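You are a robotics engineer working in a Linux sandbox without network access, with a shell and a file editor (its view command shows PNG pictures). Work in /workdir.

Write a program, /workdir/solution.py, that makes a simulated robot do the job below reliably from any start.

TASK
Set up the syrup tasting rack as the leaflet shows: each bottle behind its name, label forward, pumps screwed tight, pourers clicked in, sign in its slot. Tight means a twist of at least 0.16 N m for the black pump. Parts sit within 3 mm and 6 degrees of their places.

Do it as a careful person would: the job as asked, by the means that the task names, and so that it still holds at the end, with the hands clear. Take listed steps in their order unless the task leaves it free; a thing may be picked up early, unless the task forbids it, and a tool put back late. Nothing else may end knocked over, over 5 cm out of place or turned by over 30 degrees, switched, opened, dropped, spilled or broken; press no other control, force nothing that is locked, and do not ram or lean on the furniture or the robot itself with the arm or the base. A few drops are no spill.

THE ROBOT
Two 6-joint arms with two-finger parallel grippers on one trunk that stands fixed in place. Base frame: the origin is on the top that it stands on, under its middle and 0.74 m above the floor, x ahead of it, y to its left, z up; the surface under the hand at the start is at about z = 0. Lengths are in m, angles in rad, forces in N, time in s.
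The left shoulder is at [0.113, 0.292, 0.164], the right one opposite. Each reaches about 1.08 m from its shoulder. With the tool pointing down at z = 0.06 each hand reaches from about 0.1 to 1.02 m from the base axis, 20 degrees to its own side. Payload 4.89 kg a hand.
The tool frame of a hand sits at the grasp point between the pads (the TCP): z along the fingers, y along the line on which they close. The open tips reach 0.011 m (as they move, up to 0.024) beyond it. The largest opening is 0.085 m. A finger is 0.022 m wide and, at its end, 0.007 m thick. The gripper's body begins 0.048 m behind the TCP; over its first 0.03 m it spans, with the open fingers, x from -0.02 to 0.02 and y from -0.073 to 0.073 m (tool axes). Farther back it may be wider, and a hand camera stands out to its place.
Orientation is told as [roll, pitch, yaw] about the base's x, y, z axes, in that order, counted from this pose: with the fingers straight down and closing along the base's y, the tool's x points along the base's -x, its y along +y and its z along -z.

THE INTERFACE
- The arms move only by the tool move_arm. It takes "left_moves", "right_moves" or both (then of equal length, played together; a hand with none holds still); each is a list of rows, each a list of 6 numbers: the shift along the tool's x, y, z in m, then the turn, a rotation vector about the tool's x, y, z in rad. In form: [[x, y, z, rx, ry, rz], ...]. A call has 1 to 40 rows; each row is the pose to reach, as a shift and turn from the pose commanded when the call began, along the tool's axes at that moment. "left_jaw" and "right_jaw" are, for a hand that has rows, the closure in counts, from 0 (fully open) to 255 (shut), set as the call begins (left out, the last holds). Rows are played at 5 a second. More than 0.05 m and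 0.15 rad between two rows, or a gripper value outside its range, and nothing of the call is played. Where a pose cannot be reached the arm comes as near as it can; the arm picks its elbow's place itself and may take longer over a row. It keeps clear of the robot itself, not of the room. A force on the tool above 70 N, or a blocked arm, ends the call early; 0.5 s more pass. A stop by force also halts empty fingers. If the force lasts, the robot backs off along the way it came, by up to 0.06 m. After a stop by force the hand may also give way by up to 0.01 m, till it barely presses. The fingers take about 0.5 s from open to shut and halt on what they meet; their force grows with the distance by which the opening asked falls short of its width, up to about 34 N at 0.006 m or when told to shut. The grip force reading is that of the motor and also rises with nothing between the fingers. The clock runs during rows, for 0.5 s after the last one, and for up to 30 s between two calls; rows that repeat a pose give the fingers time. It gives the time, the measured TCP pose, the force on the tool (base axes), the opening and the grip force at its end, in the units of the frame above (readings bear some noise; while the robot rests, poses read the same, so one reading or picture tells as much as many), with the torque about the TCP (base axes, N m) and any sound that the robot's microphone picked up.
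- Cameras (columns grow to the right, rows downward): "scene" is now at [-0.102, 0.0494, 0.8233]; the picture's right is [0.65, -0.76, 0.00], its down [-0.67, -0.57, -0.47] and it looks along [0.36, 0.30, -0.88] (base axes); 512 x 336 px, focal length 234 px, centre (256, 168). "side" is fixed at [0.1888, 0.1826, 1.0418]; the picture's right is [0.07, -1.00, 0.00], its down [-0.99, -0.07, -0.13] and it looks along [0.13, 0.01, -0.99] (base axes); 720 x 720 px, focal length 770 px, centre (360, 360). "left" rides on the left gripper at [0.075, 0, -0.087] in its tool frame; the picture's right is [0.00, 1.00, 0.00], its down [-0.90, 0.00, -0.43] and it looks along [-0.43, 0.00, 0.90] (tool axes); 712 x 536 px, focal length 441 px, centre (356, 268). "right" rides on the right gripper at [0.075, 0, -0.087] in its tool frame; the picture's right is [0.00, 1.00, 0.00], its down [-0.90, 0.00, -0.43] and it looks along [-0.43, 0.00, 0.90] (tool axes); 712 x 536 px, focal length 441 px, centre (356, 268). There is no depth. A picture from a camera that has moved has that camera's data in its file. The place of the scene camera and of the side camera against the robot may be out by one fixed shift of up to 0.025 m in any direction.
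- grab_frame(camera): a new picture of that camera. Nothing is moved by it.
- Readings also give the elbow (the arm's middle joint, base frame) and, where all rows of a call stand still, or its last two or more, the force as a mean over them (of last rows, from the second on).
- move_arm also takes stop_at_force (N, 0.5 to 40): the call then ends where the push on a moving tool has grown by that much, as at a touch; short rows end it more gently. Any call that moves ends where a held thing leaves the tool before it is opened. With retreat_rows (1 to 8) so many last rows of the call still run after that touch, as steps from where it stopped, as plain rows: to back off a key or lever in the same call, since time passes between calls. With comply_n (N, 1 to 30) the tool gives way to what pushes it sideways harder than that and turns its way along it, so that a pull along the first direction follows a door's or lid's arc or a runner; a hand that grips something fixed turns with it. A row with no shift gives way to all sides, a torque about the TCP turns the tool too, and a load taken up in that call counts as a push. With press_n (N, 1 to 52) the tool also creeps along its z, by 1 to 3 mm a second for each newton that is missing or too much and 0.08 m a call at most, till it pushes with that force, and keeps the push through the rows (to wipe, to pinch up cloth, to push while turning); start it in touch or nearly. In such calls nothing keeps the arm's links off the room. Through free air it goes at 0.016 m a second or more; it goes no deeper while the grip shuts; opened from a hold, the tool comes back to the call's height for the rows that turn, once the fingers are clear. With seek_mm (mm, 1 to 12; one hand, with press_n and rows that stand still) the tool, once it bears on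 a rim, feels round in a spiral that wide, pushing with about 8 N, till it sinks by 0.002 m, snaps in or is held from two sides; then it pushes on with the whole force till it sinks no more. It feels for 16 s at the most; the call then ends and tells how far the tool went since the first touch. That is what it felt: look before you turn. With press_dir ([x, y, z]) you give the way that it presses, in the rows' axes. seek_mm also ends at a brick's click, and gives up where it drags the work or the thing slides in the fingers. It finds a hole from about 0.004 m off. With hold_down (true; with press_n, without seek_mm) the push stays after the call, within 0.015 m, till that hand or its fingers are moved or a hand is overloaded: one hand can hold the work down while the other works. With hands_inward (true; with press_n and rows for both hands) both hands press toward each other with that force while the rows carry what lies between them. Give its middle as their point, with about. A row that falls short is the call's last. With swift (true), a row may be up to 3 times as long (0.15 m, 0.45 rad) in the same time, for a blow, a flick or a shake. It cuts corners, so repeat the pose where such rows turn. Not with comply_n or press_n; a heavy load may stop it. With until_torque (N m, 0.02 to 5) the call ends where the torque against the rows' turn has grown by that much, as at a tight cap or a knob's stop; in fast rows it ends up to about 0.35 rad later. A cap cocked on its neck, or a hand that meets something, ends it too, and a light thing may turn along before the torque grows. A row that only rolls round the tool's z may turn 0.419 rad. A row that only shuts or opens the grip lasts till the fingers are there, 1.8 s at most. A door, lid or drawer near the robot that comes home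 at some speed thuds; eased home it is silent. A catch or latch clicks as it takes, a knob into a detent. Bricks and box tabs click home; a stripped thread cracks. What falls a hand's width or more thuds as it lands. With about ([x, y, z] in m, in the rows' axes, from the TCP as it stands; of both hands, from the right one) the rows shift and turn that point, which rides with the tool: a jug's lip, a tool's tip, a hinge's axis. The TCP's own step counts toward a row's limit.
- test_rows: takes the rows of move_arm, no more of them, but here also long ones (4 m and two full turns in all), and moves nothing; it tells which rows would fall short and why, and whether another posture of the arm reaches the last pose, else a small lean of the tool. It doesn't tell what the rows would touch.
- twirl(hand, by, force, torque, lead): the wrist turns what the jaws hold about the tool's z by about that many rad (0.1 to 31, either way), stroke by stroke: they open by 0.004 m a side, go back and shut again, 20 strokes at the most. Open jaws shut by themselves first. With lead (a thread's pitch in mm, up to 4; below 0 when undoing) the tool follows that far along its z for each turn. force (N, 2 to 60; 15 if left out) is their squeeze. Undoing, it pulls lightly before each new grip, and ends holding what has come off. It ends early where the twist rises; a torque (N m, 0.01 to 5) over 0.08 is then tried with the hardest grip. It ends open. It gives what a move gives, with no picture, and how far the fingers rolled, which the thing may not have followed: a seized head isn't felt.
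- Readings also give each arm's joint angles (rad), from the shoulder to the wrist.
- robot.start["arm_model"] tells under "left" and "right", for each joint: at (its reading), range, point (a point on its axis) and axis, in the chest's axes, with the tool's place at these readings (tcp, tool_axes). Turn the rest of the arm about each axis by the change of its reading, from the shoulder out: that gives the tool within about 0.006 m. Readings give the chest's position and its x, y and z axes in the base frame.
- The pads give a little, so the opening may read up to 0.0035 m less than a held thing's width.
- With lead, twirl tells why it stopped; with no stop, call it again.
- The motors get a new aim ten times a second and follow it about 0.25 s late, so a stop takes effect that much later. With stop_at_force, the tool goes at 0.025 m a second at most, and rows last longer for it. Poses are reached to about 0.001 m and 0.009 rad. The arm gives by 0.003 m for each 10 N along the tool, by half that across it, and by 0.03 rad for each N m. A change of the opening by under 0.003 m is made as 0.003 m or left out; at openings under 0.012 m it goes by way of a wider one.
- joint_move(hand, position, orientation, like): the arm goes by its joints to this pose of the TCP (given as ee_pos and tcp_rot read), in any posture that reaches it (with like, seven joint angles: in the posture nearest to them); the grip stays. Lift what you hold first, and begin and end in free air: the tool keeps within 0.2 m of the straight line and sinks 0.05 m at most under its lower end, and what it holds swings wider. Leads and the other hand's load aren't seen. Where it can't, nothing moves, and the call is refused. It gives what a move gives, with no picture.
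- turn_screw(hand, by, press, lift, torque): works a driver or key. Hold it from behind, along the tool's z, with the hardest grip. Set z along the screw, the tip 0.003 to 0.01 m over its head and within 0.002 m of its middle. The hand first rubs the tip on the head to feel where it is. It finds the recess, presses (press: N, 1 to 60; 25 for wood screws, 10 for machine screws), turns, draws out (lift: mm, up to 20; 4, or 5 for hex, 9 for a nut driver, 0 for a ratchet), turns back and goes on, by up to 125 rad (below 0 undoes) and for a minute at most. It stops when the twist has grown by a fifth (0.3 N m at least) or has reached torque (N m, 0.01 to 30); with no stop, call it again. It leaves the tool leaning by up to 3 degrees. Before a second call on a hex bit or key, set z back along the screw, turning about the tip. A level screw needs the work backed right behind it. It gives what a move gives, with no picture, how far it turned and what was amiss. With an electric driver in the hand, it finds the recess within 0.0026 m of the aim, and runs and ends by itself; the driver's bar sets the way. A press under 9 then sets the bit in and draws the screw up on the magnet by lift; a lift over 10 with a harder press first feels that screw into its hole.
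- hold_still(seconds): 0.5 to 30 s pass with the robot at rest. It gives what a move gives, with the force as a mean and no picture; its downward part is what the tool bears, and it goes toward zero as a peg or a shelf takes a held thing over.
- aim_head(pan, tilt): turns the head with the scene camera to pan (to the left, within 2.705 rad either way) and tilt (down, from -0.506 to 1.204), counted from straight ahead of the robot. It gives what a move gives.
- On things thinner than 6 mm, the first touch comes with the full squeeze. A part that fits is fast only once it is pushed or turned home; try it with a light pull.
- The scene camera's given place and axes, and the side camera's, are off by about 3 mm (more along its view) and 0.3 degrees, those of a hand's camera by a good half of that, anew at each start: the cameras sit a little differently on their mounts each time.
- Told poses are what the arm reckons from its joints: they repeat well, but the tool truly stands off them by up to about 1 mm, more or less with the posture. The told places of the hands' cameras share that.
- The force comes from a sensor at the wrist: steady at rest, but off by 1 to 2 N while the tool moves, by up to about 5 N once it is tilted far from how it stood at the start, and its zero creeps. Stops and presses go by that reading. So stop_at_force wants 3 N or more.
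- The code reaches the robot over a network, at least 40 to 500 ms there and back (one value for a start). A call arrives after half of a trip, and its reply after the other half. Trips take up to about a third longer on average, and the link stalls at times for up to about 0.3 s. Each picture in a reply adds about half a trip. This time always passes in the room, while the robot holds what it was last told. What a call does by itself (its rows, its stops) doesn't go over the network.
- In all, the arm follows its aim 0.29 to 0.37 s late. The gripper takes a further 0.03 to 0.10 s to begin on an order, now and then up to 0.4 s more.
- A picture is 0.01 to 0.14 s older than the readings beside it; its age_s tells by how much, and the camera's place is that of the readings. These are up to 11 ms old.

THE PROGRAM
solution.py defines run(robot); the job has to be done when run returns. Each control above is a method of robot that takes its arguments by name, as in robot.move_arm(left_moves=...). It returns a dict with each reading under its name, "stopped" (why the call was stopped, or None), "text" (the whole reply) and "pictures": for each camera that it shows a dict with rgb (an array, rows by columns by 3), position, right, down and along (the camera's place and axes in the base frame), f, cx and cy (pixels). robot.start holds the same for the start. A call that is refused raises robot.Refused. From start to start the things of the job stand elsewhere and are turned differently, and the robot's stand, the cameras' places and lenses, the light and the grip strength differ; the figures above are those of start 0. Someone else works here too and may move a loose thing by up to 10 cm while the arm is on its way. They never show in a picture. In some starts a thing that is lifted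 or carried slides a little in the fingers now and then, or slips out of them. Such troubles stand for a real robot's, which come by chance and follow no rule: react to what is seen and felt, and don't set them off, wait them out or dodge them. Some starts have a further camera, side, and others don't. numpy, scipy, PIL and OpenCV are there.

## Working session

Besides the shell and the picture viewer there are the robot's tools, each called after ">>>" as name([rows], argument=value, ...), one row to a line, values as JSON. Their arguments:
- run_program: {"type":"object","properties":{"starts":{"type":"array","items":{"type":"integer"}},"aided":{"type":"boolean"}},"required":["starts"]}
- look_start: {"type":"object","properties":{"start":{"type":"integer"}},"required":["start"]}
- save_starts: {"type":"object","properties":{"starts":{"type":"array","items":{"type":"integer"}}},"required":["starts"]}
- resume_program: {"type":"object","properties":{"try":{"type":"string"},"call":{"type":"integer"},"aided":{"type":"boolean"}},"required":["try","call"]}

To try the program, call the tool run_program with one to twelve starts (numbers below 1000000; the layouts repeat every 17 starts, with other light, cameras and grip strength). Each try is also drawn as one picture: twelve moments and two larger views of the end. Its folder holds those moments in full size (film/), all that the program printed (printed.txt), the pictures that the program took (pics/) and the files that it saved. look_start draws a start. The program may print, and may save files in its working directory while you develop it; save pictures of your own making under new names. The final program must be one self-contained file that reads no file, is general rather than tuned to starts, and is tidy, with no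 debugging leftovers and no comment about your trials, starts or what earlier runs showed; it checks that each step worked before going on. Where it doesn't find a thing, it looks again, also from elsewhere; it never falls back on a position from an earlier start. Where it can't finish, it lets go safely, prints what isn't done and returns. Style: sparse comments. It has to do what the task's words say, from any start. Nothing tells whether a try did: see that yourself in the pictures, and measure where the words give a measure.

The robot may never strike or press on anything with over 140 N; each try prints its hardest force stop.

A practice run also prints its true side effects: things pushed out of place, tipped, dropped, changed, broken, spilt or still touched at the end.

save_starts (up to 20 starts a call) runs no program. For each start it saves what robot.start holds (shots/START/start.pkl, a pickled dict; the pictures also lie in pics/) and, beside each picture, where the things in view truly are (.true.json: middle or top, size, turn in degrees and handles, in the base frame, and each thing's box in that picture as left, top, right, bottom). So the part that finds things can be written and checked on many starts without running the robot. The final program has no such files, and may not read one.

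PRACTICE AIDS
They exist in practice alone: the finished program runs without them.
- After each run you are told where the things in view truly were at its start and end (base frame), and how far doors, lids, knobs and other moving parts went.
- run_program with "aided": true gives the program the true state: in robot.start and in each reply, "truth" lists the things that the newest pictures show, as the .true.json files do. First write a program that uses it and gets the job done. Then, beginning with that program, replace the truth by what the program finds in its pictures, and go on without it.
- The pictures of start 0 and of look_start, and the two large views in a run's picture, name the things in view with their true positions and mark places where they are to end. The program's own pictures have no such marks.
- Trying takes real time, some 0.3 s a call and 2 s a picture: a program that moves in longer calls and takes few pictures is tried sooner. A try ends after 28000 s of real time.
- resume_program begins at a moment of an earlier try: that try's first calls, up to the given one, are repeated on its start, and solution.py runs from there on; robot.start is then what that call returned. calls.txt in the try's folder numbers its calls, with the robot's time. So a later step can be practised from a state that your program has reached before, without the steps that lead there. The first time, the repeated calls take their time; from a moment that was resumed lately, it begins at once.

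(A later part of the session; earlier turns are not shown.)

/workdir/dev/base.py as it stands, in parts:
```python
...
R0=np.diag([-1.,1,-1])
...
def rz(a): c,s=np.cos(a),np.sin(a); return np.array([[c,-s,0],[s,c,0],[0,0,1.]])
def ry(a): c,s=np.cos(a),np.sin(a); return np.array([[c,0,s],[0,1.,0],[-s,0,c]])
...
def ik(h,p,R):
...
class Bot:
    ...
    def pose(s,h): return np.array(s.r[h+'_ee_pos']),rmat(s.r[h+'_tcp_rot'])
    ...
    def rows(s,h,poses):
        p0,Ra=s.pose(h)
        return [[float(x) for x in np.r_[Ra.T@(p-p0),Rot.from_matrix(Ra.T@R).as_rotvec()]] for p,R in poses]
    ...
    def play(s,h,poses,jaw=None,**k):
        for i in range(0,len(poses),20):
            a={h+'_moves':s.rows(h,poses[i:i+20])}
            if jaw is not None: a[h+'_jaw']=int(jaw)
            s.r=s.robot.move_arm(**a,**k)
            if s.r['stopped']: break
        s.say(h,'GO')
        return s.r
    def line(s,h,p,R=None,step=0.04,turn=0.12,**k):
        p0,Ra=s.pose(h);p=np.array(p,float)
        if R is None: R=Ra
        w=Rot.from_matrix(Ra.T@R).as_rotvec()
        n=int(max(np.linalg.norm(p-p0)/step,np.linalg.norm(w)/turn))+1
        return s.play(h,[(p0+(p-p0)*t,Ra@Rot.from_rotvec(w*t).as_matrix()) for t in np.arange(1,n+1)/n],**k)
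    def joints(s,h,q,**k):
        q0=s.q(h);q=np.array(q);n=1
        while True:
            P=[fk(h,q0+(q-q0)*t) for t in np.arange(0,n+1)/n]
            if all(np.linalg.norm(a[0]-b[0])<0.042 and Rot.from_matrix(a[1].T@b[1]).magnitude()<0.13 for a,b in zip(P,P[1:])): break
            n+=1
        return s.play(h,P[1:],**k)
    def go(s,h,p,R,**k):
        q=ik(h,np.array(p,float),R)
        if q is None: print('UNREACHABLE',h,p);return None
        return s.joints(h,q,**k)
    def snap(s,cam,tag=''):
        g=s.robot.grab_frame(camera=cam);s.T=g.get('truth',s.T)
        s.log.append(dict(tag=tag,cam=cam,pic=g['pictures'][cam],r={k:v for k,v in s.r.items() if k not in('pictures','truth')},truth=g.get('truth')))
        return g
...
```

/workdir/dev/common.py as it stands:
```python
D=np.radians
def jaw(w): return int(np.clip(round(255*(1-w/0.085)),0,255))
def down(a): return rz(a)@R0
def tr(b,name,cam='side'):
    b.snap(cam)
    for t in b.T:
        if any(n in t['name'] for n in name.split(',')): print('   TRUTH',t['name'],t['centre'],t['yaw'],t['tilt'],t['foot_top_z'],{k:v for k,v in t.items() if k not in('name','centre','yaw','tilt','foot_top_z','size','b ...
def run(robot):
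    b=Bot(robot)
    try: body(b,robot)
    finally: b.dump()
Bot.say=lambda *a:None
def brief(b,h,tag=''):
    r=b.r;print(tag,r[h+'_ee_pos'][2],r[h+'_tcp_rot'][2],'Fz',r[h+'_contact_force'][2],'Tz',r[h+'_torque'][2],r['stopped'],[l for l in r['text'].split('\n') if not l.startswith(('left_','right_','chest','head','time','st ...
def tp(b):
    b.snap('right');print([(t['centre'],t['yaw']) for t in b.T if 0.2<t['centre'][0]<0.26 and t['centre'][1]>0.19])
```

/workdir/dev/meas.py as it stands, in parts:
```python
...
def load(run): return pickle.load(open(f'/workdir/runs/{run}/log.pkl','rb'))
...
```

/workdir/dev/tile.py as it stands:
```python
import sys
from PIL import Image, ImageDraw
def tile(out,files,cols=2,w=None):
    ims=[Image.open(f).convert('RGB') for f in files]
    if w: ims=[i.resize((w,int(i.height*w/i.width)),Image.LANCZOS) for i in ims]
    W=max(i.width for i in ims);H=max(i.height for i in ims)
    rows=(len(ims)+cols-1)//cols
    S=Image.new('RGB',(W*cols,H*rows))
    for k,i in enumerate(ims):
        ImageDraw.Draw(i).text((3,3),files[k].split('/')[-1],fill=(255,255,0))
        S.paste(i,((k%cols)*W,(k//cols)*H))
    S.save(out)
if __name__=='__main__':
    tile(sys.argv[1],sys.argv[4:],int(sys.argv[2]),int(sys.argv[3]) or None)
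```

```bash
cd /workdir; sed -n 44,50p runs/005_start12/calls.txt; cat > dev/e4.py <<'EOF'
def tp(b,x=0.233,y=0.222):
    b.snap('right');return [(t['name'][:7],t['centre'],t['yaw'],t['tilt']) for t in b.T if np.hypot(t['centre'][0]-x,t['centre'][1]-y)<0.025]
def spin(b,h,p,R,a):
    n=int(abs(a)/0.14)+1;b.play(h,[(p,rz(a*t/n)@R) for t in range(1,n+1)])
def body(b,robot):
    h='right'
    b.r=robot.hold_still(seconds=0.5)
    p,R=b.pose(h);spin(b,h,p,R,np.pi/2);p[2]=0.11;R=rz(np.pi/2)@R
    b.line(h,p,R,stop_at_force=5,step=0.01);brief(b,h,'down');print(tp(b))
    for k in range(8):
        for i in range(2):
            b.r=robot.move_arm(right_moves=[[0,0,0,0,0,np.pi/16*j] for j in range(1,9)],press_n=4,until_torque=0.12);brief(b,h,'turn')
            if b.r['stopped']: break
        print(tp(b))
        if b.r['stopped']: break
        p,R=b.pose(h);b.line(h,p,R,jaw=jaw(0.055));b.line(h,p+[0,0,0.045],R)
        R2=rz(np.pi)@R;spin(b,h,p+[0,0,0.045],R,np.pi)
        b.line(h,p+[0,0,0.001],R2,stop_at_force=6);b.line(h,p+[0,0,0.001],R2,jaw=255)
    for i in range(12):
        b.r=robot.move_arm(right_moves=[[0,0,0,0,0,0.04]]*4);brief(b,h)
        if b.r[h+'_torque'][2]>0.4: break
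    p,R=b.pose(h);b.line(h,p,R,jaw=jaw(0.055));p[2]=0.24;b.line(h,p,R);print(tp(b))
    c=np.array([0.208,0.196,0]);yaw=D(-133.7);A=rz(yaw)
    p=np.array([0.295,0.095,0])+rz(D(-143))@[-0.033,0,0];a=D(-143+90)
    p[2]=0.24;b.go(h,p,down(a),jaw=jaw(0.045));p[2]=0.12;b.line(h,p,down(a));b.snap(h,'pre pourer')
    p[2]=0.050;b.line(h,p,down(a),stop_at_force=6);brief(b,h,'at pourer');b.line(h,p,down(a),jaw=255);b.snap(h,'grip pourer');print(b.r[h+'_opening'],tp(b,*p[:2]))
    p[2]=0.24;b.line(h,p,down(a));brief(b,h,'lift');print(tp(b,*p[:2]))
    p=c+A@[-0.108,0,0];a=yaw+np.pi/2;p[2]=0.24;b.go(h,p,down(a));p[2]=0.175;b.line(h,p,down(a));print(tp(b,*p[:2]))
    p[2]=0.13;b.line(h,p,down(a),stop_at_force=4,step=0.004);brief(b,h,'touch');print(tp(b,*p[:2]))
    for i in range(22):
        b.r=robot.move_arm(right_moves=[[0,0,0.001,0,0,0]]*3);brief(b,h)
        if b.r[h+'_contact_force'][2]>35: break
    print(b.r['text'][-200:]);print(tp(b,*p[:2]))
EOF
cat dev/base.py dev/common.py dev/e4.py > solution.py
```

```text
44 59.3 s move_arm
45 59.5 s grab_frame
46 64.4 s move_arm
47 66.2 s move_arm
48 67.4 s move_arm
49 67.6 s grab_frame
50 71.5 s move_arm
```

>>> resume_program(try="runs/005_start12", call=48, aided=true)

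```text
start 12: the program ran to its end; ended at 242 s after 100 calls; force stops 0; side effects: syrup pourer0 is still touched; picture: runs/009_start12/film.png
truly, at the start (base frame, m): tasting rack middle [0.208, 0.196, 0.02], turned -134.0 degrees; rose sample bottle middle [0.435, 0.274, 0.056], turned 13.0 degrees; mint sample bottle middle [0.489, 0.159, 0.056], turned -123.0 degrees; mango sample bottle middle [0.377, 0.18, 0.056], turned -118.0 degrees; blueberry sample bottle middle [0.409, 0.375, 0.056], turned 118.0 degrees; caramel sample bottle middle [0.53, 0.381, 0.056], turned 88.0 degrees; tasting sign middle [0.191, -0.014, 0.061], turned -142.0 degrees; black pump middle [0.408, 0.065, 0.084], turned 45.0 degrees; black pump middle [0.359, 0.017, 0.084], turned 45.0 degrees; black pump middle [0.311, -0.031, 0.084], turned 45.0 degrees; steel pourer middle [0.321, 0.116, 0.045], turned -143.0 degrees; steel pourer middle [0.268, 0.076, 0.045], turned -143.0 degrees; pump stand middle [0.349, 0.027, 0.052], turned -45.0 degrees; leaflet middle [0.588, -0.017, 0.133], turned -124.0 degrees; pourer block middle [0.295, 0.095, 0.013], turned -143.0 degrees; sign rest middle [0.191, -0.014, 0.013], turned -142.0 degrees
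truly, at the end (base frame, m): tasting rack middle [0.208, 0.196, 0.02], turned -134.0 degrees; rose sample bottle middle [0.435, 0.274, 0.056], turned 13.0 degrees; mint sample bottle middle [0.283, 0.274, 0.066], turned -134.0 degrees; mango sample bottle middle [0.233, 0.222, 0.066], turned -136.0 degrees; blueberry sample bottle middle [0.409, 0.375, 0.056], turned 118.0 degrees; caramel sample bottle middle [0.53, 0.381, 0.056], turned 88.0 degrees; tasting sign middle [0.191, -0.014, 0.061], turned -142.0 degrees; black pump middle [0.408, 0.065, 0.084], turned 45.0 degrees; black pump middle [0.223, 0.212, 0.086], turned -46.0 degrees; black pump middle [0.311, -0.031, 0.084], turned 45.0 degrees; steel pourer middle [0.282, 0.276, 0.142], turned -134.0 degrees; steel pourer middle [0.268, 0.076, 0.045], turned -143.0 degrees; pourer block middle [0.295, 0.095, 0.013], turned -143.0 degrees; pump stand middle [0.349, 0.027, 0.052], turned -45.0 degrees; sign rest middle [0.191, -0.014, 0.013], turned -142.0 degrees; leaflet middle [0.588, -0.017, 0.133], turned -124.0 degrees
s', [0.233, 0.222, 0.066], -135.0, 0), ('black p', [0.243, 0.232, 0.088], 136.0, 0)]
turn 0.1393 2.366 Fz 2.4 Tz 0.04 None []
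turn 0.1386 0.995 Fz 0.3 Tz -0.27 stopped in row 8 (right hand): the torque grew by the amount asked; the commanded pose is now the measured one []
[('mango s', [0.233, 0.222, 0.066], -131.0, 0), ('black p', [0.225, 0.21, 0.086], -33.0, 0)]
 0.1386 0.978 Fz 0.0 Tz 0.04 None []
 0.1386 0.939 Fz 0.2 Tz 0.03 None []
 0.1386 0.906 Fz -0.2 Tz 0.26 None []
 0.1386 0.864 Fz 0.1 Tz 0.24 None []
 0.1386 0.826 Fz 0.2 Tz 0.25 None []
 0.1386 0.787 Fz -0.3 Tz 0.22 None []
 0.1386 0.747 Fz -0.2 Tz 0.37 None []
 0.1385 0.709 Fz 0.1 Tz 0.53 None []
[('mango s', [0.233, 0.222, 0.066], -136.0, 0), ('black p', [0.223, 0.212, 0.086], -46.0, 0)]
at pourer 0.0494 -0.925 Fz 0.2 Tz 0.02 None []
0.0279 [('steel p', [0.32, 0.116, 0.046], -143.0, 0)]
lift 0.2401 -0.925 Fz -0.6 Tz -0.01 None []
[('steel p', [0.322, 0.115, 0.235], -143.0, 1)]
[('mint sa', [0.283, 0.274, 0.066], -134.0, 0), ('steel p', [0.283, 0.275, 0.171], -134.0, 0)]
touch 0.1482 -0.768 Fz 1.7 Tz 0.01 stopped in row 10 (right hand): the force on the tool changed by as much as was asked; the commanded pose now lies on the row's line, as far along as the tool got []
[('mint sa', [0.283, 0.274, 0.066], -134.0, 0), ('steel p', [0.282, 0.275, 0.143], -134.0, 0)]
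 0.1482 -0.768 Fz 3.1 Tz 0.01 None []
 0.1481 -0.768 Fz 4.8 Tz 0.01 None []
 0.1481 -0.768 Fz 7.0 Tz 0.01 None []
 0.148 -0.768 Fz 9.0 Tz 0.0 None []
 0.148 -0.768 Fz 11.1 Tz 0.01 None []
 0.148 -0.768 Fz 13.4 Tz 0.0 None []
 0.1479 -0.768 Fz 15.3 Tz 0.01 None []
 0.1478 -0.768 Fz 17.3 Tz 0.0 None []
 0.1469 -0.766 Fz 16.8 Tz 0.04 None ['heard: snap']
 0.1469 -0.766 Fz 19.2 Tz 0.05 None []
 0.1468 -0.766 Fz 21.2 Tz 0.05 None []
 0.1468 -0.766 Fz 23.4 Tz 0.03 None []
 0.1468 -0.766 Fz 25.1 Tz 0.03 None []
 0.1448 -0.768 Fz 23.3 Tz 0.01 None []
 0.1442 -0.768 Fz 23.5 Tz 0.01 None []
 0.1437 -0.766 Fz 24.1 Tz 0.0 None []
 0.1419 -0.768 Fz 22.8 Tz 0.02 None []
 0.1414 -0.768 Fz 23.7 Tz 0.02 None []
 0.1408 -0.768 Fz 23.7 Tz 0.01 None []
 0.1391 -0.766 Fz 24.1 Tz 0.02 None []
 0.1386 -0.768 Fz 23.8 Tz 0.02 None []
 0.1371 -0.767 Fz 24.0 Tz 0.03 None []
w a turn about the tool's z of: [1.222, -4.887]
chest position: [-0.0001, -0.0001, 0.1639]
chest axes: [[1.0, 0.0, 0.0002], [0.0, 1.0, 0.0002], [-0.0002, -0.0002, 1.0]]
head pan, tilt: [-0.602, 0.998]
[('mint sa', [0.283, 0.274, 0.066], -134.0, 0), ('steel p', [0.282, 0.276, 0.142], -134.0, 0)]
```

```bash
cd /workdir; cat > dev/e5.py <<'EOF'
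def body(b,robot):
    def test(h,poses,tag):
        r=robot.test_rows(**{h+'_moves':b.rows(h,poses)})
        print(tag,{k:v for k,v in r.items() if k not in('pictures','truth','text')} if tag=='first' else '',r['text'][:330].replace('\n',' | '))
    b.r=robot.aim_head(pan=-0.6,tilt=1.0)
    b.joints('right',ik('right',np.array([0.25,-0.2,0.38]),R0))
    h='left'
    u=np.array([np.cos(-0.2),np.sin(-0.2),0]);base=np.array([0.06,0.42,0])
    b.go(h,base+u*0.36+[0,0,0.28],R0)
    p0,_=b.pose(h)
    test(h,[(p0+[0,0,-0.01],R0)],'first')
    for z in (0.13,0.25):
        for a in (0,1.57,-1.57):
            rs=np.arange(0.34,0.139,-0.01)
            test(h,[(base+u*r+[0,0,z],down(a)) for r in rs],f'left z{z} yaw{a}')
    b.joints('left',[-2.6,0,1.4,1.4,1.571,-1.0])
    h='right';u=np.array([0.707,-0.707,0])
    b.go(h,base+u*0.3+[0,0,0.28],down(0.8))
    for z in (0.13,):
        for a in (0.8,-0.78,2.36):
            rs=np.arange(0.30,0.099,-0.01)
            test(h,[(base+u*r+[0,0,z],down(a)) for r in rs],f'right z{z} yaw{a}')
    for a in (0.8,3.9):
        if a>3: b.play(h,[(b.pose(h)[0],down(x)) for x in np.linspace(0.9,3.9,25)])
        test(h,[(np.array([0.15-0.01*i,0.15-0.01*i,0.12]),down(a)) for i in range(15)],f'mast yaw{a}')
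        test(h,[(np.array([0.15-0.01*i,0.17,0.12]),down(a)) for i in range(20)],f'mast2 yaw{a}')
EOF
cat dev/base.py dev/common.py dev/e5.py > solution.py
```

```text
(no output)
```

>>> run_program(starts=[4], aided=true)

```text
start 4: the program ran to its end; ended at 25 s after 22 calls; force stops 0; side effects: none; picture: runs/010_start4/film.png
truly, at the start (base frame, m): tasting rack middle [0.179, 0.306, 0.02], turned -141.0 degrees; rose sample bottle middle [0.395, 0.309, 0.056], turned -123.0 degrees; mint sample bottle middle [0.424, 0.195, 0.056], turned -131.0 degrees; mango sample bottle middle [0.348, 0.228, 0.056], turned -152.0 degrees; blueberry sample bottle middle [0.426, 0.394, 0.056], turned -107.0 degrees; caramel sample bottle middle [0.493, 0.142, 0.056], turned -151.0 degrees; tasting sign middle [0.113, 0.044, 0.061], turned -146.0 degrees; black pump middle [0.39, 0.04, 0.084], turned 15.0 degrees; black pump middle [0.324, 0.022, 0.084], turned 15.0 degrees; black pump middle [0.258, 0.005, 0.084], turned 15.0 degrees; steel pourer middle [0.234, 0.202, 0.045], turned -127.0 degrees; steel pourer middle [0.194, 0.149, 0.045], turned -127.0 degrees; pump stand middle [0.321, 0.036, 0.052], turned -75.0 degrees; leaflet middle [0.629, 0.053, 0.133], turned -136.0 degrees; pourer block middle [0.215, 0.175, 0.013], turned -127.0 degrees; sign rest middle [0.113, 0.044, 0.013], turned -146.0 degrees
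truly, at the end (base frame, m): tasting rack middle [0.179, 0.306, 0.02], turned -141.0 degrees; rose sample bottle middle [0.395, 0.309, 0.056], turned -123.0 degrees; mint sample bottle middle [0.424, 0.195, 0.056], turned -131.0 degrees; mango sample bottle middle [0.348, 0.228, 0.056], turned -152.0 degrees; blueberry sample bottle middle [0.426, 0.394, 0.056], turned -107.0 degrees; caramel sample bottle middle [0.493, 0.142, 0.056], turned -151.0 degrees; tasting sign middle [0.113, 0.044, 0.061], turned -146.0 degrees; black pump middle [0.39, 0.04, 0.084], turned 15.0 degrees; black pump middle [0.324, 0.022, 0.084], turned 15.0 degrees; black pump middle [0.258, 0.005, 0.084], turned 15.0 degrees; steel pourer middle [0.234, 0.202, 0.045], turned -127.0 degrees; steel pourer middle [0.194, 0.149, 0.045], turned -127.0 degrees; pourer block middle [0.215, 0.175, 0.013], turned -127.0 degrees; pump stand middle [0.321, 0.036, 0.052], turned -75.0 degrees; sign rest middle [0.113, 0.044, 0.013], turned -146.0 degrees; leaflet middle [0.629, 0.053, 0.133], turned -136.0 degrees
ot's body; short by 0.005 m and 0.0 rad; no clear posture reaches the last pose from here; it does with the tool turned by [0.0, 0.262, 0.0] rad about the base axes)
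left z0.25 yaw1.57  left hand would fall short: row 18, 19, 20, 21 (row 18: the arm would meet the robot's body; short by 0.005 m and 0.0 rad; no clear posture reaches the last pose from here; it does with the tool turned by [0.0, 0.262, 0.0] rad about the base axes)
left z0.25 yaw-1.57  left hand would fall short: row 18, 19, 20, 21 (row 18: the arm would meet the robot's body; short by 0.005 m and 0.0 rad; no clear posture reaches the last pose from here; it does with the tool turned by [0.0, 0.262, 0.0] rad about the base axes)
right z0.13 yaw0.8  right hand would fall short: row 16, 17, 18, 19, 20, 21 (row 16: the arm would meet the other arm; short by 0.005 m and 0.0 rad; no clear posture reaches the last pose from here)
right z0.13 yaw-0.78  right hand would fall short: row 16, 17, 18, 19, 20, 21 (row 16: the arm would meet the other arm; short by 0.009 m and 0.0 rad; no clear posture reaches the last pose from here; it does with the tool turned by [0.367, 0.367, 0.0] rad about the base axes)
right z0.13 yaw2.36  right hand would fall short: row 19, 20, 21 (row 19: the arm would meet the other arm; short by 0.006 m and 0.0 rad; no clear posture reaches the last pose from here; it does with the tool turned by [0.192, 0.192, 0.0] rad about the base axes)
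mast yaw0.8  right hand would fall short: row 10, 11, 12, 13, 14, 15 (row 10: the arm would meet the robot's body; short by 0.008 m and 0.0 rad; no clear posture reaches the last pose from here; it does with the tool turned by [0.0, 0.262, 0.0] rad about the base axes)
mast2 yaw0.8  right hand would fall short: row 18, 19, 20 (row 18: the arm would meet the robot's body; short by 0.005 m and 0.0 rad; no clear posture reaches the last pose from here; it does with the tool turned by [-0.175, -0.192, 0.0] rad about the base axes)
mast yaw3.9  right hand would fall short: row 13, 14, 15 (row 13: the arm would meet the robot's body; short by 0.012 m and 0.0 rad; no clear posture reaches the last pose from here; it does with the tool turned by [-0.367, 0.384, 0.0] rad about the base axes)
mast2 yaw3.9  right hand would fall short: row 18, 19, 20 (row 18: the arm would meet the robot's body; short by 0.005 m and 0.0 rad; no clear posture reaches the last pose from here; it does with the tool turned by [0.192, 0.175, 0.0] rad about the base axes)
```

```bash
cd /workdir; cat runs/010*/printed.txt | head -9
```

```text
first {'stopped': None, 'every row is in reach': ''} every row is in reach
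left z0.13 yaw0  left hand would fall short: row 16, 17, 18, 19, 20, 21 (row 16: the arm would meet the robot's body; short by 0.004 m and 0.0 rad; no clear posture reaches the last pose from here; it does with the tool turned by [0.367, 0.367, 0.0] rad about the base axes)
left z0.13 yaw1.57  left hand would fall short: row 15, 16, 17, 18, 19, 20, 21 (row 15: the arm would meet the robot's body; short by 0.006 m and 0.0 rad; no clear posture reaches the last pose from here; it does with the tool turned by [0.0, 0.524, 0.0] rad about the base axes)
left z0.13 yaw-1.57  left hand would fall short: row 15, 16, 17, 18, 19, 20, 21 (row 15: the arm would meet the robot's body; short by 0.006 m and 0.0 rad; no clear posture reaches the last pose from here; it does with the tool turned by [0.0, 0.524, 0.0] rad about the base axes)
left z0.25 yaw0  left hand would fall short: row 18, 19, 20, 21 (row 18: the arm would meet the robot's body; short by 0.005 m and 0.0 rad; no clear posture reaches the last pose from here; it does with the tool turned by [0.0, 0.262, 0.0] rad about the base axes)
left z0.25 yaw1.57  left hand would fall short: row 18, 19, 20, 21 (row 18: the arm would meet the robot's body; short by 0.005 m and 0.0 rad; no clear posture reaches the last pose from here; it does with the tool turned by [0.0, 0.262, 0.0] rad about the base axes)
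left z0.25 yaw-1.57  left hand would fall short: row 18, 19, 20, 21 (row 18: the arm would meet the robot's body; short by 0.005 m and 0.0 rad; no clear posture reaches the last pose from here; it does with the tool turned by [0.0, 0.262, 0.0] rad about the base axes)
right z0.13 yaw0.8  right hand would fall short: row 16, 17, 18, 19, 20, 21 (row 16: the arm would meet the other arm; short by 0.005 m and 0.0 rad; no clear posture reaches the last pose from here)
right z0.13 yaw-0.78  right hand would fall short: row 16, 17, 18, 19, 20, 21 (row 16: the arm would meet the other arm; short by 0.009 m and 0.0 rad; no clear posture reaches the last pose from here; it does with the tool turned by [0.367, 0.367, 0.0] rad about the base axes)
```

```bash
cd /workdir; python3 - <<'EOF'
import json,numpy as np
for i in range(17):
    T={}
    for c in ('side','scene','left','right'):
        for t in json.load(open(f'shots/{i}/pics/000_{c}.true.json'))['things']: T[t['name']]=t
    r=T['tasting rack'];a=np.radians(r['yaw']);u=np.array([np.cos(a),np.sin(a)])
    P=[np.array(r['centre'][:2])+u*x for x in (-.18,-.108,-.036,.036,.108,.183)]
    dl=lambda p:int(1000*np.hypot(p[0]-.06,p[1]-.42));dr=lambda p:int(1000*np.hypot(p[0]-.06,p[1]+.42))
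    print(i,'botR',[dr(T[n+' sample bottle']['centre']) for n in('rose','mint','mango','blueberry','caramel')],'pockR',[dr(p) for p in P[:2]],'pockL',[dl(p) for p in P],'slot',P[5].round(3),'sign',T['tasting sign']['centre'][:2])
for z in (0.118,0.15,0.18,0.2,0.235,0.25):print(z,np.hypot(np.sqrt(0.8165**2-(z+.078)**2)+.1,.134).round(3),end='; ')
EOF
```

```text
0 botR [793, 834, 722, 915, 922] pockR [853, 781] pockL [201, 204, 230, 274, 327, 389] slot [0.192 0.053] sign [0.275, -0.076]
1 botR [767, 656, 687, 874, 782] pockR [849, 785] pockL [280, 244, 224, 228, 252, 295] slot [0.082 0.126] sign [0.141, -0.005]
2 botR [757, 694, 681, 889, 680] pockR [802, 738] pockL [293, 267, 258, 268, 297, 340] slot [0.079 0.08 ] sign [0.169, 0.01]
3 botR [771, 694, 705, 870, 851] pockR [853, 788] pockL [261, 227, 212, 220, 250, 297] slot [0.078 0.123] sign [0.171, 0.009]
4 botR [802, 714, 709, 892, 709] pockR [878, 819] pockL [258, 208, 173, 164, 185, 230] slot [0.037 0.191] sign [0.113, 0.044]
5 botR [688, 613, 612, 823, 705] pockR [811, 746] pockL [261, 238, 236, 256, 292, 342] slot [0.074 0.078] sign [0.117, -0.061]
6 botR [762, 671, 678, 897, 807] pockR [832, 763] pockL [230, 214, 221, 249, 293, 348] slot [0.095 0.073] sign [0.174, 0.001]
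7 botR [770, 730, 705, 869, 840] pockR [881, 816] pockL [252, 212, 191, 196, 226, 273] slot [0.079 0.147] sign [0.182, 0.002]
8 botR [789, 706, 712, 929, 810] pockR [829, 765] pockL [247, 217, 209, 225, 261, 311] slot [0.055 0.108] sign [0.135, 0.022]
9 botR [784, 634, 677, 864, 738] pockR [858, 802] pockL [313, 261, 221, 199, 203, 231] slot [0.063 0.188] sign [0.19, 0.043]
10 botR [765, 709, 696, 855, 793] pockR [854, 795] pockL [310, 262, 227, 211, 219, 251] slot [0.07  0.169] sign [0.147, -0.014]
11 botR [778, 712, 696, 945, 794] pockR [817, 755] pockL [284, 251, 235, 240, 266, 309] slot [0.062 0.111] sign [0.161, 0.001]
12 botR [788, 720, 678, 868, 928] pockR [793, 728] pockL [288, 266, 263, 278, 310, 356] slot [0.081 0.064] sign [0.191, -0.014]
13 botR [788, 668, 707, 918, 809] pockR [889, 822] pockL [289, 249, 225, 223, 243, 282] slot [0.116 0.143] sign [0.16, 0.008]
14 botR [767, 649, 697, 875, 758] pockR [847, 788] pockL [304, 258, 226, 214, 226, 260] slot [0.067 0.159] sign [0.18, 0.061]
15 botR [774, 645, 698, 861, 826] pockR [810, 751] pockL [298, 260, 238, 237, 257, 295] slot [0.053 0.124] sign [0.242, -0.026]
16 botR [785, 707, 717, 912, 800] pockR [823, 754] pockL [235, 219, 226, 253, 296, 351] slot [0.088 0.069] sign [0.162, -0.016]
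0.118 0.903; 0.15 0.894; 0.18 0.885; 0.2 0.878; 0.235 0.865; 0.25 0.858; 
```

```bash
cd /workdir; df -h /workdir | tail -1; cat > dev/e6.py <<'EOF'
def campose(cam,az,off):
    R=rz(az)@ry(0.444-off)@R0
    return np.array(cam)-R@np.array([0.075,0,-0.087]),R
def body(b,robot):
    b.r=robot.aim_head(pan=-0.6,tilt=1.0)
    for h,views in (('left',[((0.40,0.36,0.44),45,0.2),((0.26,0.30,0.42),-45,0.15),((0.36,0.36,0.40),-135,0.35)]),
                    ('right',[((0.20,0.22,0.45),-45,0.2),((0.22,0.15,0.43),45,0.3),((0.36,0.10,0.45),135,0.2),((0.30,0.20,0.43),200,0.3)])):
        for cam,az,off in views:
            p,R=campose(cam,D(az),off)
            r=b.go(h,p,R)
            if r is None or r['stopped']: print(h,cam,r and r['stopped'])
            b.snap(h,'survey')
        if h=='left': b.joints('left',[-2.6,0,1.4,1.4,1.571,-1.0])
EOF
cat dev/base.py dev/common.py dev/e6.py > solution.py
```

```text
/dev/vda        252G  1.7G   80G   3% /
```

>>> run_program(starts=[0,1,2,3,4,5], aided=true)

```text
start 0: the program ran to its end; ended at 34 s after 17 calls; force stops 0; side effects: none; picture: runs/011_start0/film.png
truly, at the start (base frame, m): tasting rack middle [0.227, 0.233, 0.02], turned -101.0 degrees; rose sample bottle middle [0.357, 0.316, 0.056], turned -80.0 degrees; mint sample bottle middle [0.477, 0.303, 0.056], turned -97.0 degrees; mango sample bottle middle [0.358, 0.238, 0.056], turned -81.0 degrees; blueberry sample bottle middle [0.365, 0.443, 0.056], turned -68.0 degrees; caramel sample bottle middle [0.454, 0.414, 0.056], turned -100.0 degrees; tasting sign middle [0.275, -0.076, 0.061], turned -108.0 degrees; black pump middle [0.518, 0.203, 0.084], turned 77.0 degrees; black pump middle [0.503, 0.136, 0.084], turned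 77.0 degrees; black pump middle [0.488, 0.07, 0.084], turned 77.0 degrees; steel pourer middle [0.358, 0.151, 0.045], turned -73.0 degrees; steel pourer middle [0.377, 0.087, 0.045], turned -73.0 degrees; pump stand middle [0.489, 0.14, 0.052], turned -13.0 degrees; pourer block middle [0.369, 0.119, 0.013], turned -73.0 degrees; sign rest middle [0.275, -0.076, 0.013], turned -108.0 degrees; leaflet middle [0.698, 0.268, 0.133], turned -88.0 degrees
truly, at the end (base frame, m): tasting rack middle [0.227, 0.233, 0.02], turned -101.0 degrees; rose sample bottle middle [0.357, 0.316, 0.056], turned -80.0 degrees; mint sample bottle middle [0.477, 0.303, 0.056], turned -97.0 degrees; mango sample bottle middle [0.358, 0.238, 0.056], turned -81.0 degrees; blueberry sample bottle middle [0.365, 0.443, 0.056], turned -68.0 degrees; caramel sample bottle middle [0.454, 0.414, 0.056], turned -100.0 degrees; tasting sign middle [0.275, -0.076, 0.061], turned -108.0 degrees; black pump middle [0.518, 0.203, 0.084], turned 77.0 degrees; black pump middle [0.503, 0.136, 0.084], turned 77.0 degrees; black pump middle [0.488, 0.07, 0.084], turned 77.0 degrees; steel pourer middle [0.358, 0.151, 0.045], turned -73.0 degrees; steel pourer middle [0.377, 0.087, 0.045], turned -73.0 degrees; pourer block middle [0.369, 0.119, 0.013], turned -73.0 degrees; pump stand middle [0.489, 0.14, 0.052], turned -13.0 degrees; sign rest middle [0.275, -0.076, 0.013], turned -108.0 degrees

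start 1: the program ran to its end; ended at 40 s after 17 calls; force stops 0; side effects: none; picture: runs/011_start1/film.png
truly, at the start (base frame, m): tasting rack middle [0.211, 0.255, 0.02], turned -135.0 degrees; rose sample bottle middle [0.409, 0.263, 0.056], turned -91.0 degrees; mint sample bottle middle [0.442, 0.114, 0.056], turned -51.0 degrees; mango sample bottle middle [0.338, 0.209, 0.056], turned -126.0 degrees; blueberry sample bottle middle [0.456, 0.36, 0.056], turned -112.0 degrees; caramel sample bottle middle [0.497, 0.229, 0.056], turned -161.0 degrees; tasting sign middle [0.141, -0.005, 0.061], turned -144.0 degrees; black pump middle [0.309, -0.007, 0.084], turned 43.0 degrees; black pump middle [0.258, -0.053, 0.084], turned 43.0 degrees; black pump middle [0.208, -0.099, 0.084], turned 43.0 degrees; steel pourer middle [0.282, 0.137, 0.045], turned -143.0 degrees; steel pourer middle [0.23, 0.098, 0.045], turned -143.0 degrees; pump stand middle [0.249, -0.042, 0.052], turned -47.0 degrees; leaflet middle [0.652, 0.078, 0.133], turned -143.0 degrees; pourer block middle [0.257, 0.116, 0.013], turned -143.0 degrees; sign rest middle [0.141, -0.005, 0.013], turned -144.0 degrees
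truly, at the end (base frame, m): tasting rack middle [0.211, 0.255, 0.02], turned -135.0 degrees; rose sample bottle middle [0.409, 0.263, 0.056], turned -91.0 degrees; mint sample bottle middle [0.442, 0.114, 0.056], turned -51.0 degrees; mango sample bottle middle [0.338, 0.209, 0.056], turned -126.0 degrees; blueberry sample bottle middle [0.456, 0.36, 0.056], turned -112.0 degrees; caramel sample bottle middle [0.497, 0.229, 0.056], turned -161.0 degrees; tasting sign middle [0.141, -0.005, 0.061], turned -144.0 degrees; black pump middle [0.309, -0.007, 0.084], turned 43.0 degrees; black pump middle [0.258, -0.053, 0.084], turned 43.0 degrees; black pump middle [0.208, -0.099, 0.084], turned 43.0 degrees; steel pourer middle [0.282, 0.137, 0.045], turned -143.0 degrees; steel pourer middle [0.23, 0.098, 0.045], turned -143.0 degrees; pourer block middle [0.257, 0.116, 0.013], turned -143.0 degrees; pump stand middle [0.249, -0.042, 0.052], turned -47.0 degrees; sign rest middle [0.141, -0.005, 0.013], turned -144.0 degrees

start 2: the program ran to its end; ended at 32 s after 17 calls; force stops 0; side effects: none; picture: runs/011_start2/film.png
truly, at the start (base frame, m): tasting rack middle [0.211, 0.207, 0.02], turned -136.0 degrees; rose sample bottle middle [0.413, 0.25, 0.056], turned -127.0 degrees; mint sample bottle middle [0.463, 0.146, 0.056], turned -122.0 degrees; mango sample bottle middle [0.377, 0.183, 0.056], turned -127.0 degrees; blueberry sample bottle middle [0.464, 0.372, 0.056], turned -88.0 degrees; caramel sample bottle middle [0.522, 0.08, 0.056], turned -141.0 degrees; tasting sign middle [0.169, 0.01, 0.061], turned -134.0 degrees; black pump middle [0.387, 0.045, 0.084], turned 32.0 degrees; black pump middle [0.329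, 0.008, 0.084], turned 32.0 degrees; black pump middle [0.272, -0.028, 0.084], turned 32.0 degrees; steel pourer middle [0.277, 0.15, 0.045], turned -128.0 degrees; steel pourer middle [0.236, 0.098, 0.045], turned -128.0 degrees; pump stand middle [0.322, 0.02, 0.052], turned -58.0 degrees; pourer block middle [0.258, 0.124, 0.013], turned -128.0 degrees; leaflet middle [0.664, 0.015, 0.133], turned -135.0 degrees; sign rest middle [0.169, 0.01, 0.013], turned -134.0 degrees
truly, at the end (base frame, m): tasting rack middle [0.211, 0.207, 0.02], turned -136.0 degrees; rose sample bottle middle [0.413, 0.25, 0.056], turned -127.0 degrees; mint sample bottle middle [0.463, 0.146, 0.056], turned -122.0 degrees; mango sample bottle middle [0.377, 0.183, 0.056], turned -127.0 degrees; blueberry sample bottle middle [0.464, 0.372, 0.056], turned -88.0 degrees; caramel sample bottle middle [0.522, 0.08, 0.056], turned -141.0 degrees; tasting sign middle [0.169, 0.01, 0.061], turned -134.0 degrees; black pump middle [0.387, 0.045, 0.084], turned 32.0 degrees; black pump middle [0.329, 0.008, 0.084], turned 32.0 degrees; black pump middle [0.272, -0.028, 0.084], turned 32.0 degrees; steel pourer middle [0.277, 0.15, 0.045], turned -128.0 degrees; steel pourer middle [0.236, 0.098, 0.045], turned -128.0 degrees; pourer block middle [0.258, 0.124, 0.013], turned -128.0 degrees; pump stand middle [0.322, 0.02, 0.052], turned -58.0 degrees; sign rest middle [0.169, 0.01, 0.013], turned -134.0 degrees

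start 3: the program ran to its end; ended at 33 s after 17 calls; force stops 0; side effects: none; picture: runs/011_start3/film.png
truly, at the start (base frame, m): tasting rack middle [0.2, 0.259, 0.02], turned -132.0 degrees; rose sample bottle middle [0.42, 0.262, 0.056], turned -152.0 degrees; mint sample bottle middle [0.475, 0.137, 0.056], turned 107.0 degrees; mango sample bottle middle [0.347, 0.225, 0.056], turned -130.0 degrees; blueberry sample bottle middle [0.471, 0.347, 0.056], turned -141.0 degrees; caramel sample bottle middle [0.561, 0.268, 0.056], turned -138.0 degrees; tasting sign middle [0.171, 0.009, 0.061], turned -148.0 degrees; black pump middle [0.413, 0.061, 0.084], turned 42.0 degrees; black pump middle [0.362, 0.016, 0.084], turned 42.0 degrees; black pump middle [0.311, -0.029, 0.084], turned 42.0 degrees; steel pourer middle [0.28, 0.14, 0.045], turned -131.0 degrees; steel pourer middle [0.237, 0.091, 0.045], turned -131.0 degrees; leaflet middle [0.614, 0.005, 0.133], turned -143.0 degrees; pump stand middle [0.353, 0.027, 0.052], turned -48.0 degrees; pourer block middle [0.26, 0.115, 0.013], turned -131.0 degrees
truly, at the end (base frame, m): tasting rack middle [0.2, 0.259, 0.02], turned -132.0 degrees; rose sample bottle middle [0.42, 0.262, 0.056], turned -152.0 degrees; mint sample bottle middle [0.475, 0.137, 0.056], turned 107.0 degrees; mango sample bottle middle [0.347, 0.225, 0.056], turned -130.0 degrees; blueberry sample bottle middle [0.471, 0.347, 0.056], turned -141.0 degrees; caramel sample bottle middle [0.561, 0.268, 0.056], turned -138.0 degrees; tasting sign middle [0.171, 0.009, 0.061], turned -148.0 degrees; black pump middle [0.413, 0.061, 0.084], turned 42.0 degrees; black pump middle [0.362, 0.016, 0.084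], turned 42.0 degrees; black pump middle [0.311, -0.029, 0.084], turned 42.0 degrees; steel pourer middle [0.28, 0.14, 0.045], turned -131.0 degrees; steel pourer middle [0.237, 0.091, 0.045], turned -131.0 degrees; pourer block middle [0.26, 0.115, 0.013], turned -131.0 degrees; pump stand middle [0.353, 0.027, 0.052], turned -48.0 degrees; sign rest middle [0.171, 0.009, 0.013], turned -148.0 degrees

start 4: the program ran to its end; ended at 32 s after 17 calls; force stops 0; side effects: none; picture: runs/011_start4/film.png
truly, at the start (base frame, m): tasting rack middle [0.179, 0.306, 0.02], turned -141.0 degrees; rose sample bottle middle [0.395, 0.309, 0.056], turned -123.0 degrees; mint sample bottle middle [0.424, 0.195, 0.056], turned -131.0 degrees; mango sample bottle middle [0.348, 0.228, 0.056], turned -152.0 degrees; blueberry sample bottle middle [0.426, 0.394, 0.056], turned -107.0 degrees; caramel sample bottle middle [0.493, 0.142, 0.056], turned -151.0 degrees; tasting sign middle [0.113, 0.044, 0.061], turned -146.0 degrees; black pump middle [0.39, 0.04, 0.084], turned 15.0 degrees; black pump middle [0.324, 0.022, 0.084], turned 15.0 degrees; black pump middle [0.258, 0.005, 0.084], turned 15.0 degrees; steel pourer middle [0.234, 0.202, 0.045], turned -127.0 degrees; steel pourer middle [0.194, 0.149, 0.045], turned -127.0 degrees; pump stand middle [0.321, 0.036, 0.052], turned -75.0 degrees; leaflet middle [0.629, 0.053, 0.133], turned -136.0 degrees; pourer block middle [0.215, 0.175, 0.013], turned -127.0 degrees; sign rest middle [0.113, 0.044, 0.013], turned -146.0 degrees
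truly, at the end (base frame, m): tasting rack middle [0.179, 0.306, 0.02], turned -141.0 degrees; rose sample bottle middle [0.395, 0.309, 0.056], turned -123.0 degrees; mint sample bottle middle [0.424, 0.195, 0.056], turned -131.0 degrees; mango sample bottle middle [0.348, 0.228, 0.056], turned -152.0 degrees; blueberry sample bottle middle [0.426, 0.394, 0.056], turned -107.0 degrees; caramel sample bottle middle [0.493, 0.142, 0.056], turned -151.0 degrees; tasting sign middle [0.113, 0.044, 0.061], turned -146.0 degrees; black pump middle [0.39, 0.04, 0.084], turned 15.0 degrees; black pump middle [0.324, 0.022, 0.084], turned 15.0 degrees; black pump middle [0.258, 0.005, 0.084], turned 15.0 degrees; steel pourer middle [0.234, 0.202, 0.045], turned -127.0 degrees; steel pourer middle [0.194, 0.149, 0.045], turned -127.0 degrees; pourer block middle [0.215, 0.175, 0.013], turned -127.0 degrees; pump stand middle [0.321, 0.036, 0.052], turned -75.0 degrees; sign rest middle [0.113, 0.044, 0.013], turned -146.0 degrees

start 5: the program ran to its end; ended at 35 s after 17 calls; force stops 0; side effects: none; picture: runs/011_start5/film.png
truly, at the start (base frame, m): tasting rack middle [0.194, 0.216, 0.02], turned -131.0 degrees; rose sample bottle middle [0.371, 0.194, 0.056], turned 142.0 degrees; mint sample bottle middle [0.412, 0.082, 0.056], turned -141.0 degrees; mango sample bottle middle [0.28, 0.152, 0.056], turned -145.0 degrees; blueberry sample bottle middle [0.436, 0.313, 0.056], turned -141.0 degrees; caramel sample bottle middle [0.468, 0.155, 0.056], turned -157.0 degrees; tasting sign middle [0.117, -0.061, 0.061], turned -126.0 degrees; black pump middle [0.34, 0.026, 0.084], turned 45.0 degrees; black pump middle [0.292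, -0.022, 0.084], turned 45.0 degrees; black pump middle [0.244, -0.07, 0.084], turned 45.0 degrees; steel pourer middle [0.229, 0.078, 0.045], turned -135.0 degrees; steel pourer middle [0.182, 0.032, 0.045], turned -135.0 degrees; leaflet middle [0.561, -0.017, 0.133], turned -136.0 degrees; pump stand middle [0.282, -0.012, 0.052], turned -45.0 degrees; pourer block middle [0.207, 0.054, 0.013], turned -135.0 degrees
truly, at the end (base frame, m): tasting rack middle [0.194, 0.216, 0.02], turned -131.0 degrees; rose sample bottle middle [0.371, 0.194, 0.056], turned 142.0 degrees; mint sample bottle middle [0.412, 0.082, 0.056], turned -141.0 degrees; mango sample bottle middle [0.28, 0.152, 0.056], turned -145.0 degrees; blueberry sample bottle middle [0.436, 0.313, 0.056], turned -141.0 degrees; caramel sample bottle middle [0.468, 0.155, 0.056], turned -157.0 degrees; tasting sign middle [0.117, -0.061, 0.061], turned -126.0 degrees; black pump middle [0.34, 0.026, 0.084], turned 45.0 degrees; black pump middle [0.292, -0.022, 0.084], turned 45.0 degrees; black pump middle [0.244, -0.07, 0.084], turned 45.0 degrees; steel pourer middle [0.229, 0.078, 0.045], turned -135.0 degrees; steel pourer middle [0.182, 0.032, 0.045], turned -135.0 degrees; pourer block middle [0.207, 0.054, 0.013], turned -135.0 degrees; pump stand middle [0.282, -0.012, 0.052], turned -45.0 degrees; sign rest middle [0.117, -0.061, 0.013], turned -126.0 degrees; leaflet middle [0.561, -0.017, 0.133], turned -136.0 degrees
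```

```bash
cd /workdir; ls runs; F=($(ls runs/011_start0/pics/*_left.png | tail -3) $(ls runs/011_start0/pics/*_right.png | tail -4) $(ls runs/015_start4/pics/*_left.png | tail -3) $(ls runs/015_start4/pics/*_right.png | tail -4)); python3 dev/tile.py v/a.png 4 480 ${F[@]}
```

```text
002_start1
003_start12
004_start12
005_start12
006_start12
007_start12
008_start12
009_start12
010_start4
011_start0
011_start1
011_start2
011_start3
011_start4
011_start5ls: cannot access 'runs/015_start4/pics/*_left.png': No such file or directory
ls: cannot access 'runs/015_start4/pics/*_right.png': No such file or directory
```

View /workdir/v/a.png

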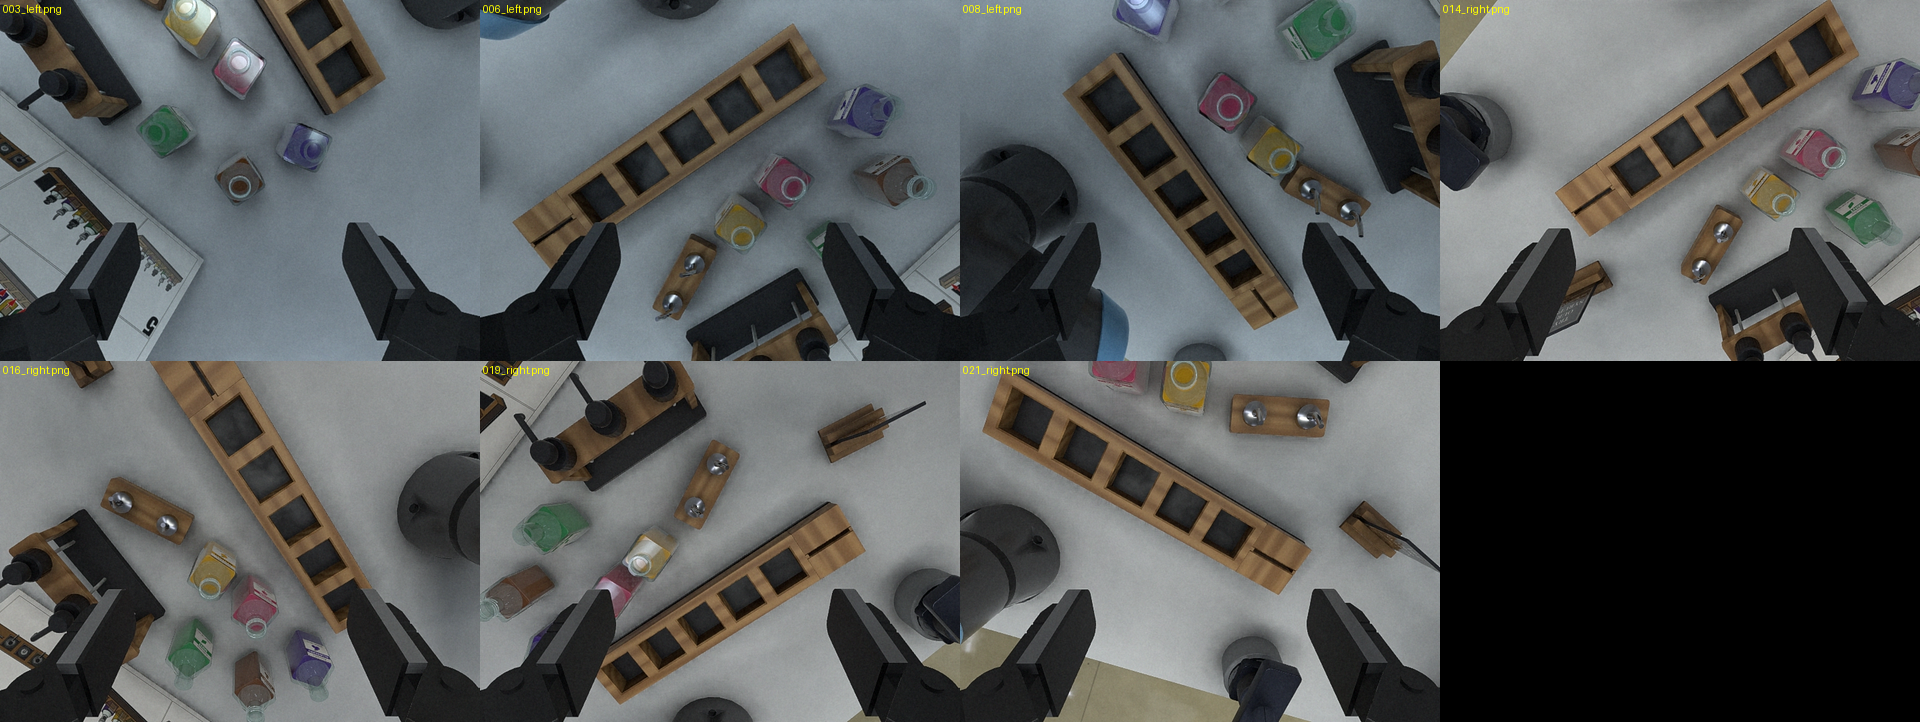

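```bash
cd /workdir
sed -i 's/((0.22,0.15,0.43),45,0.3)/((0.24,0.03,0.45),45,0.2)/; s/((0.30,0.20,0.43),200,0.3)/((0.36,0.22,0.43),215,0.3)/' dev/e6.py; cat dev/base.py dev/common.py dev/e6.py > solution.py
```

```text
(no output)
```

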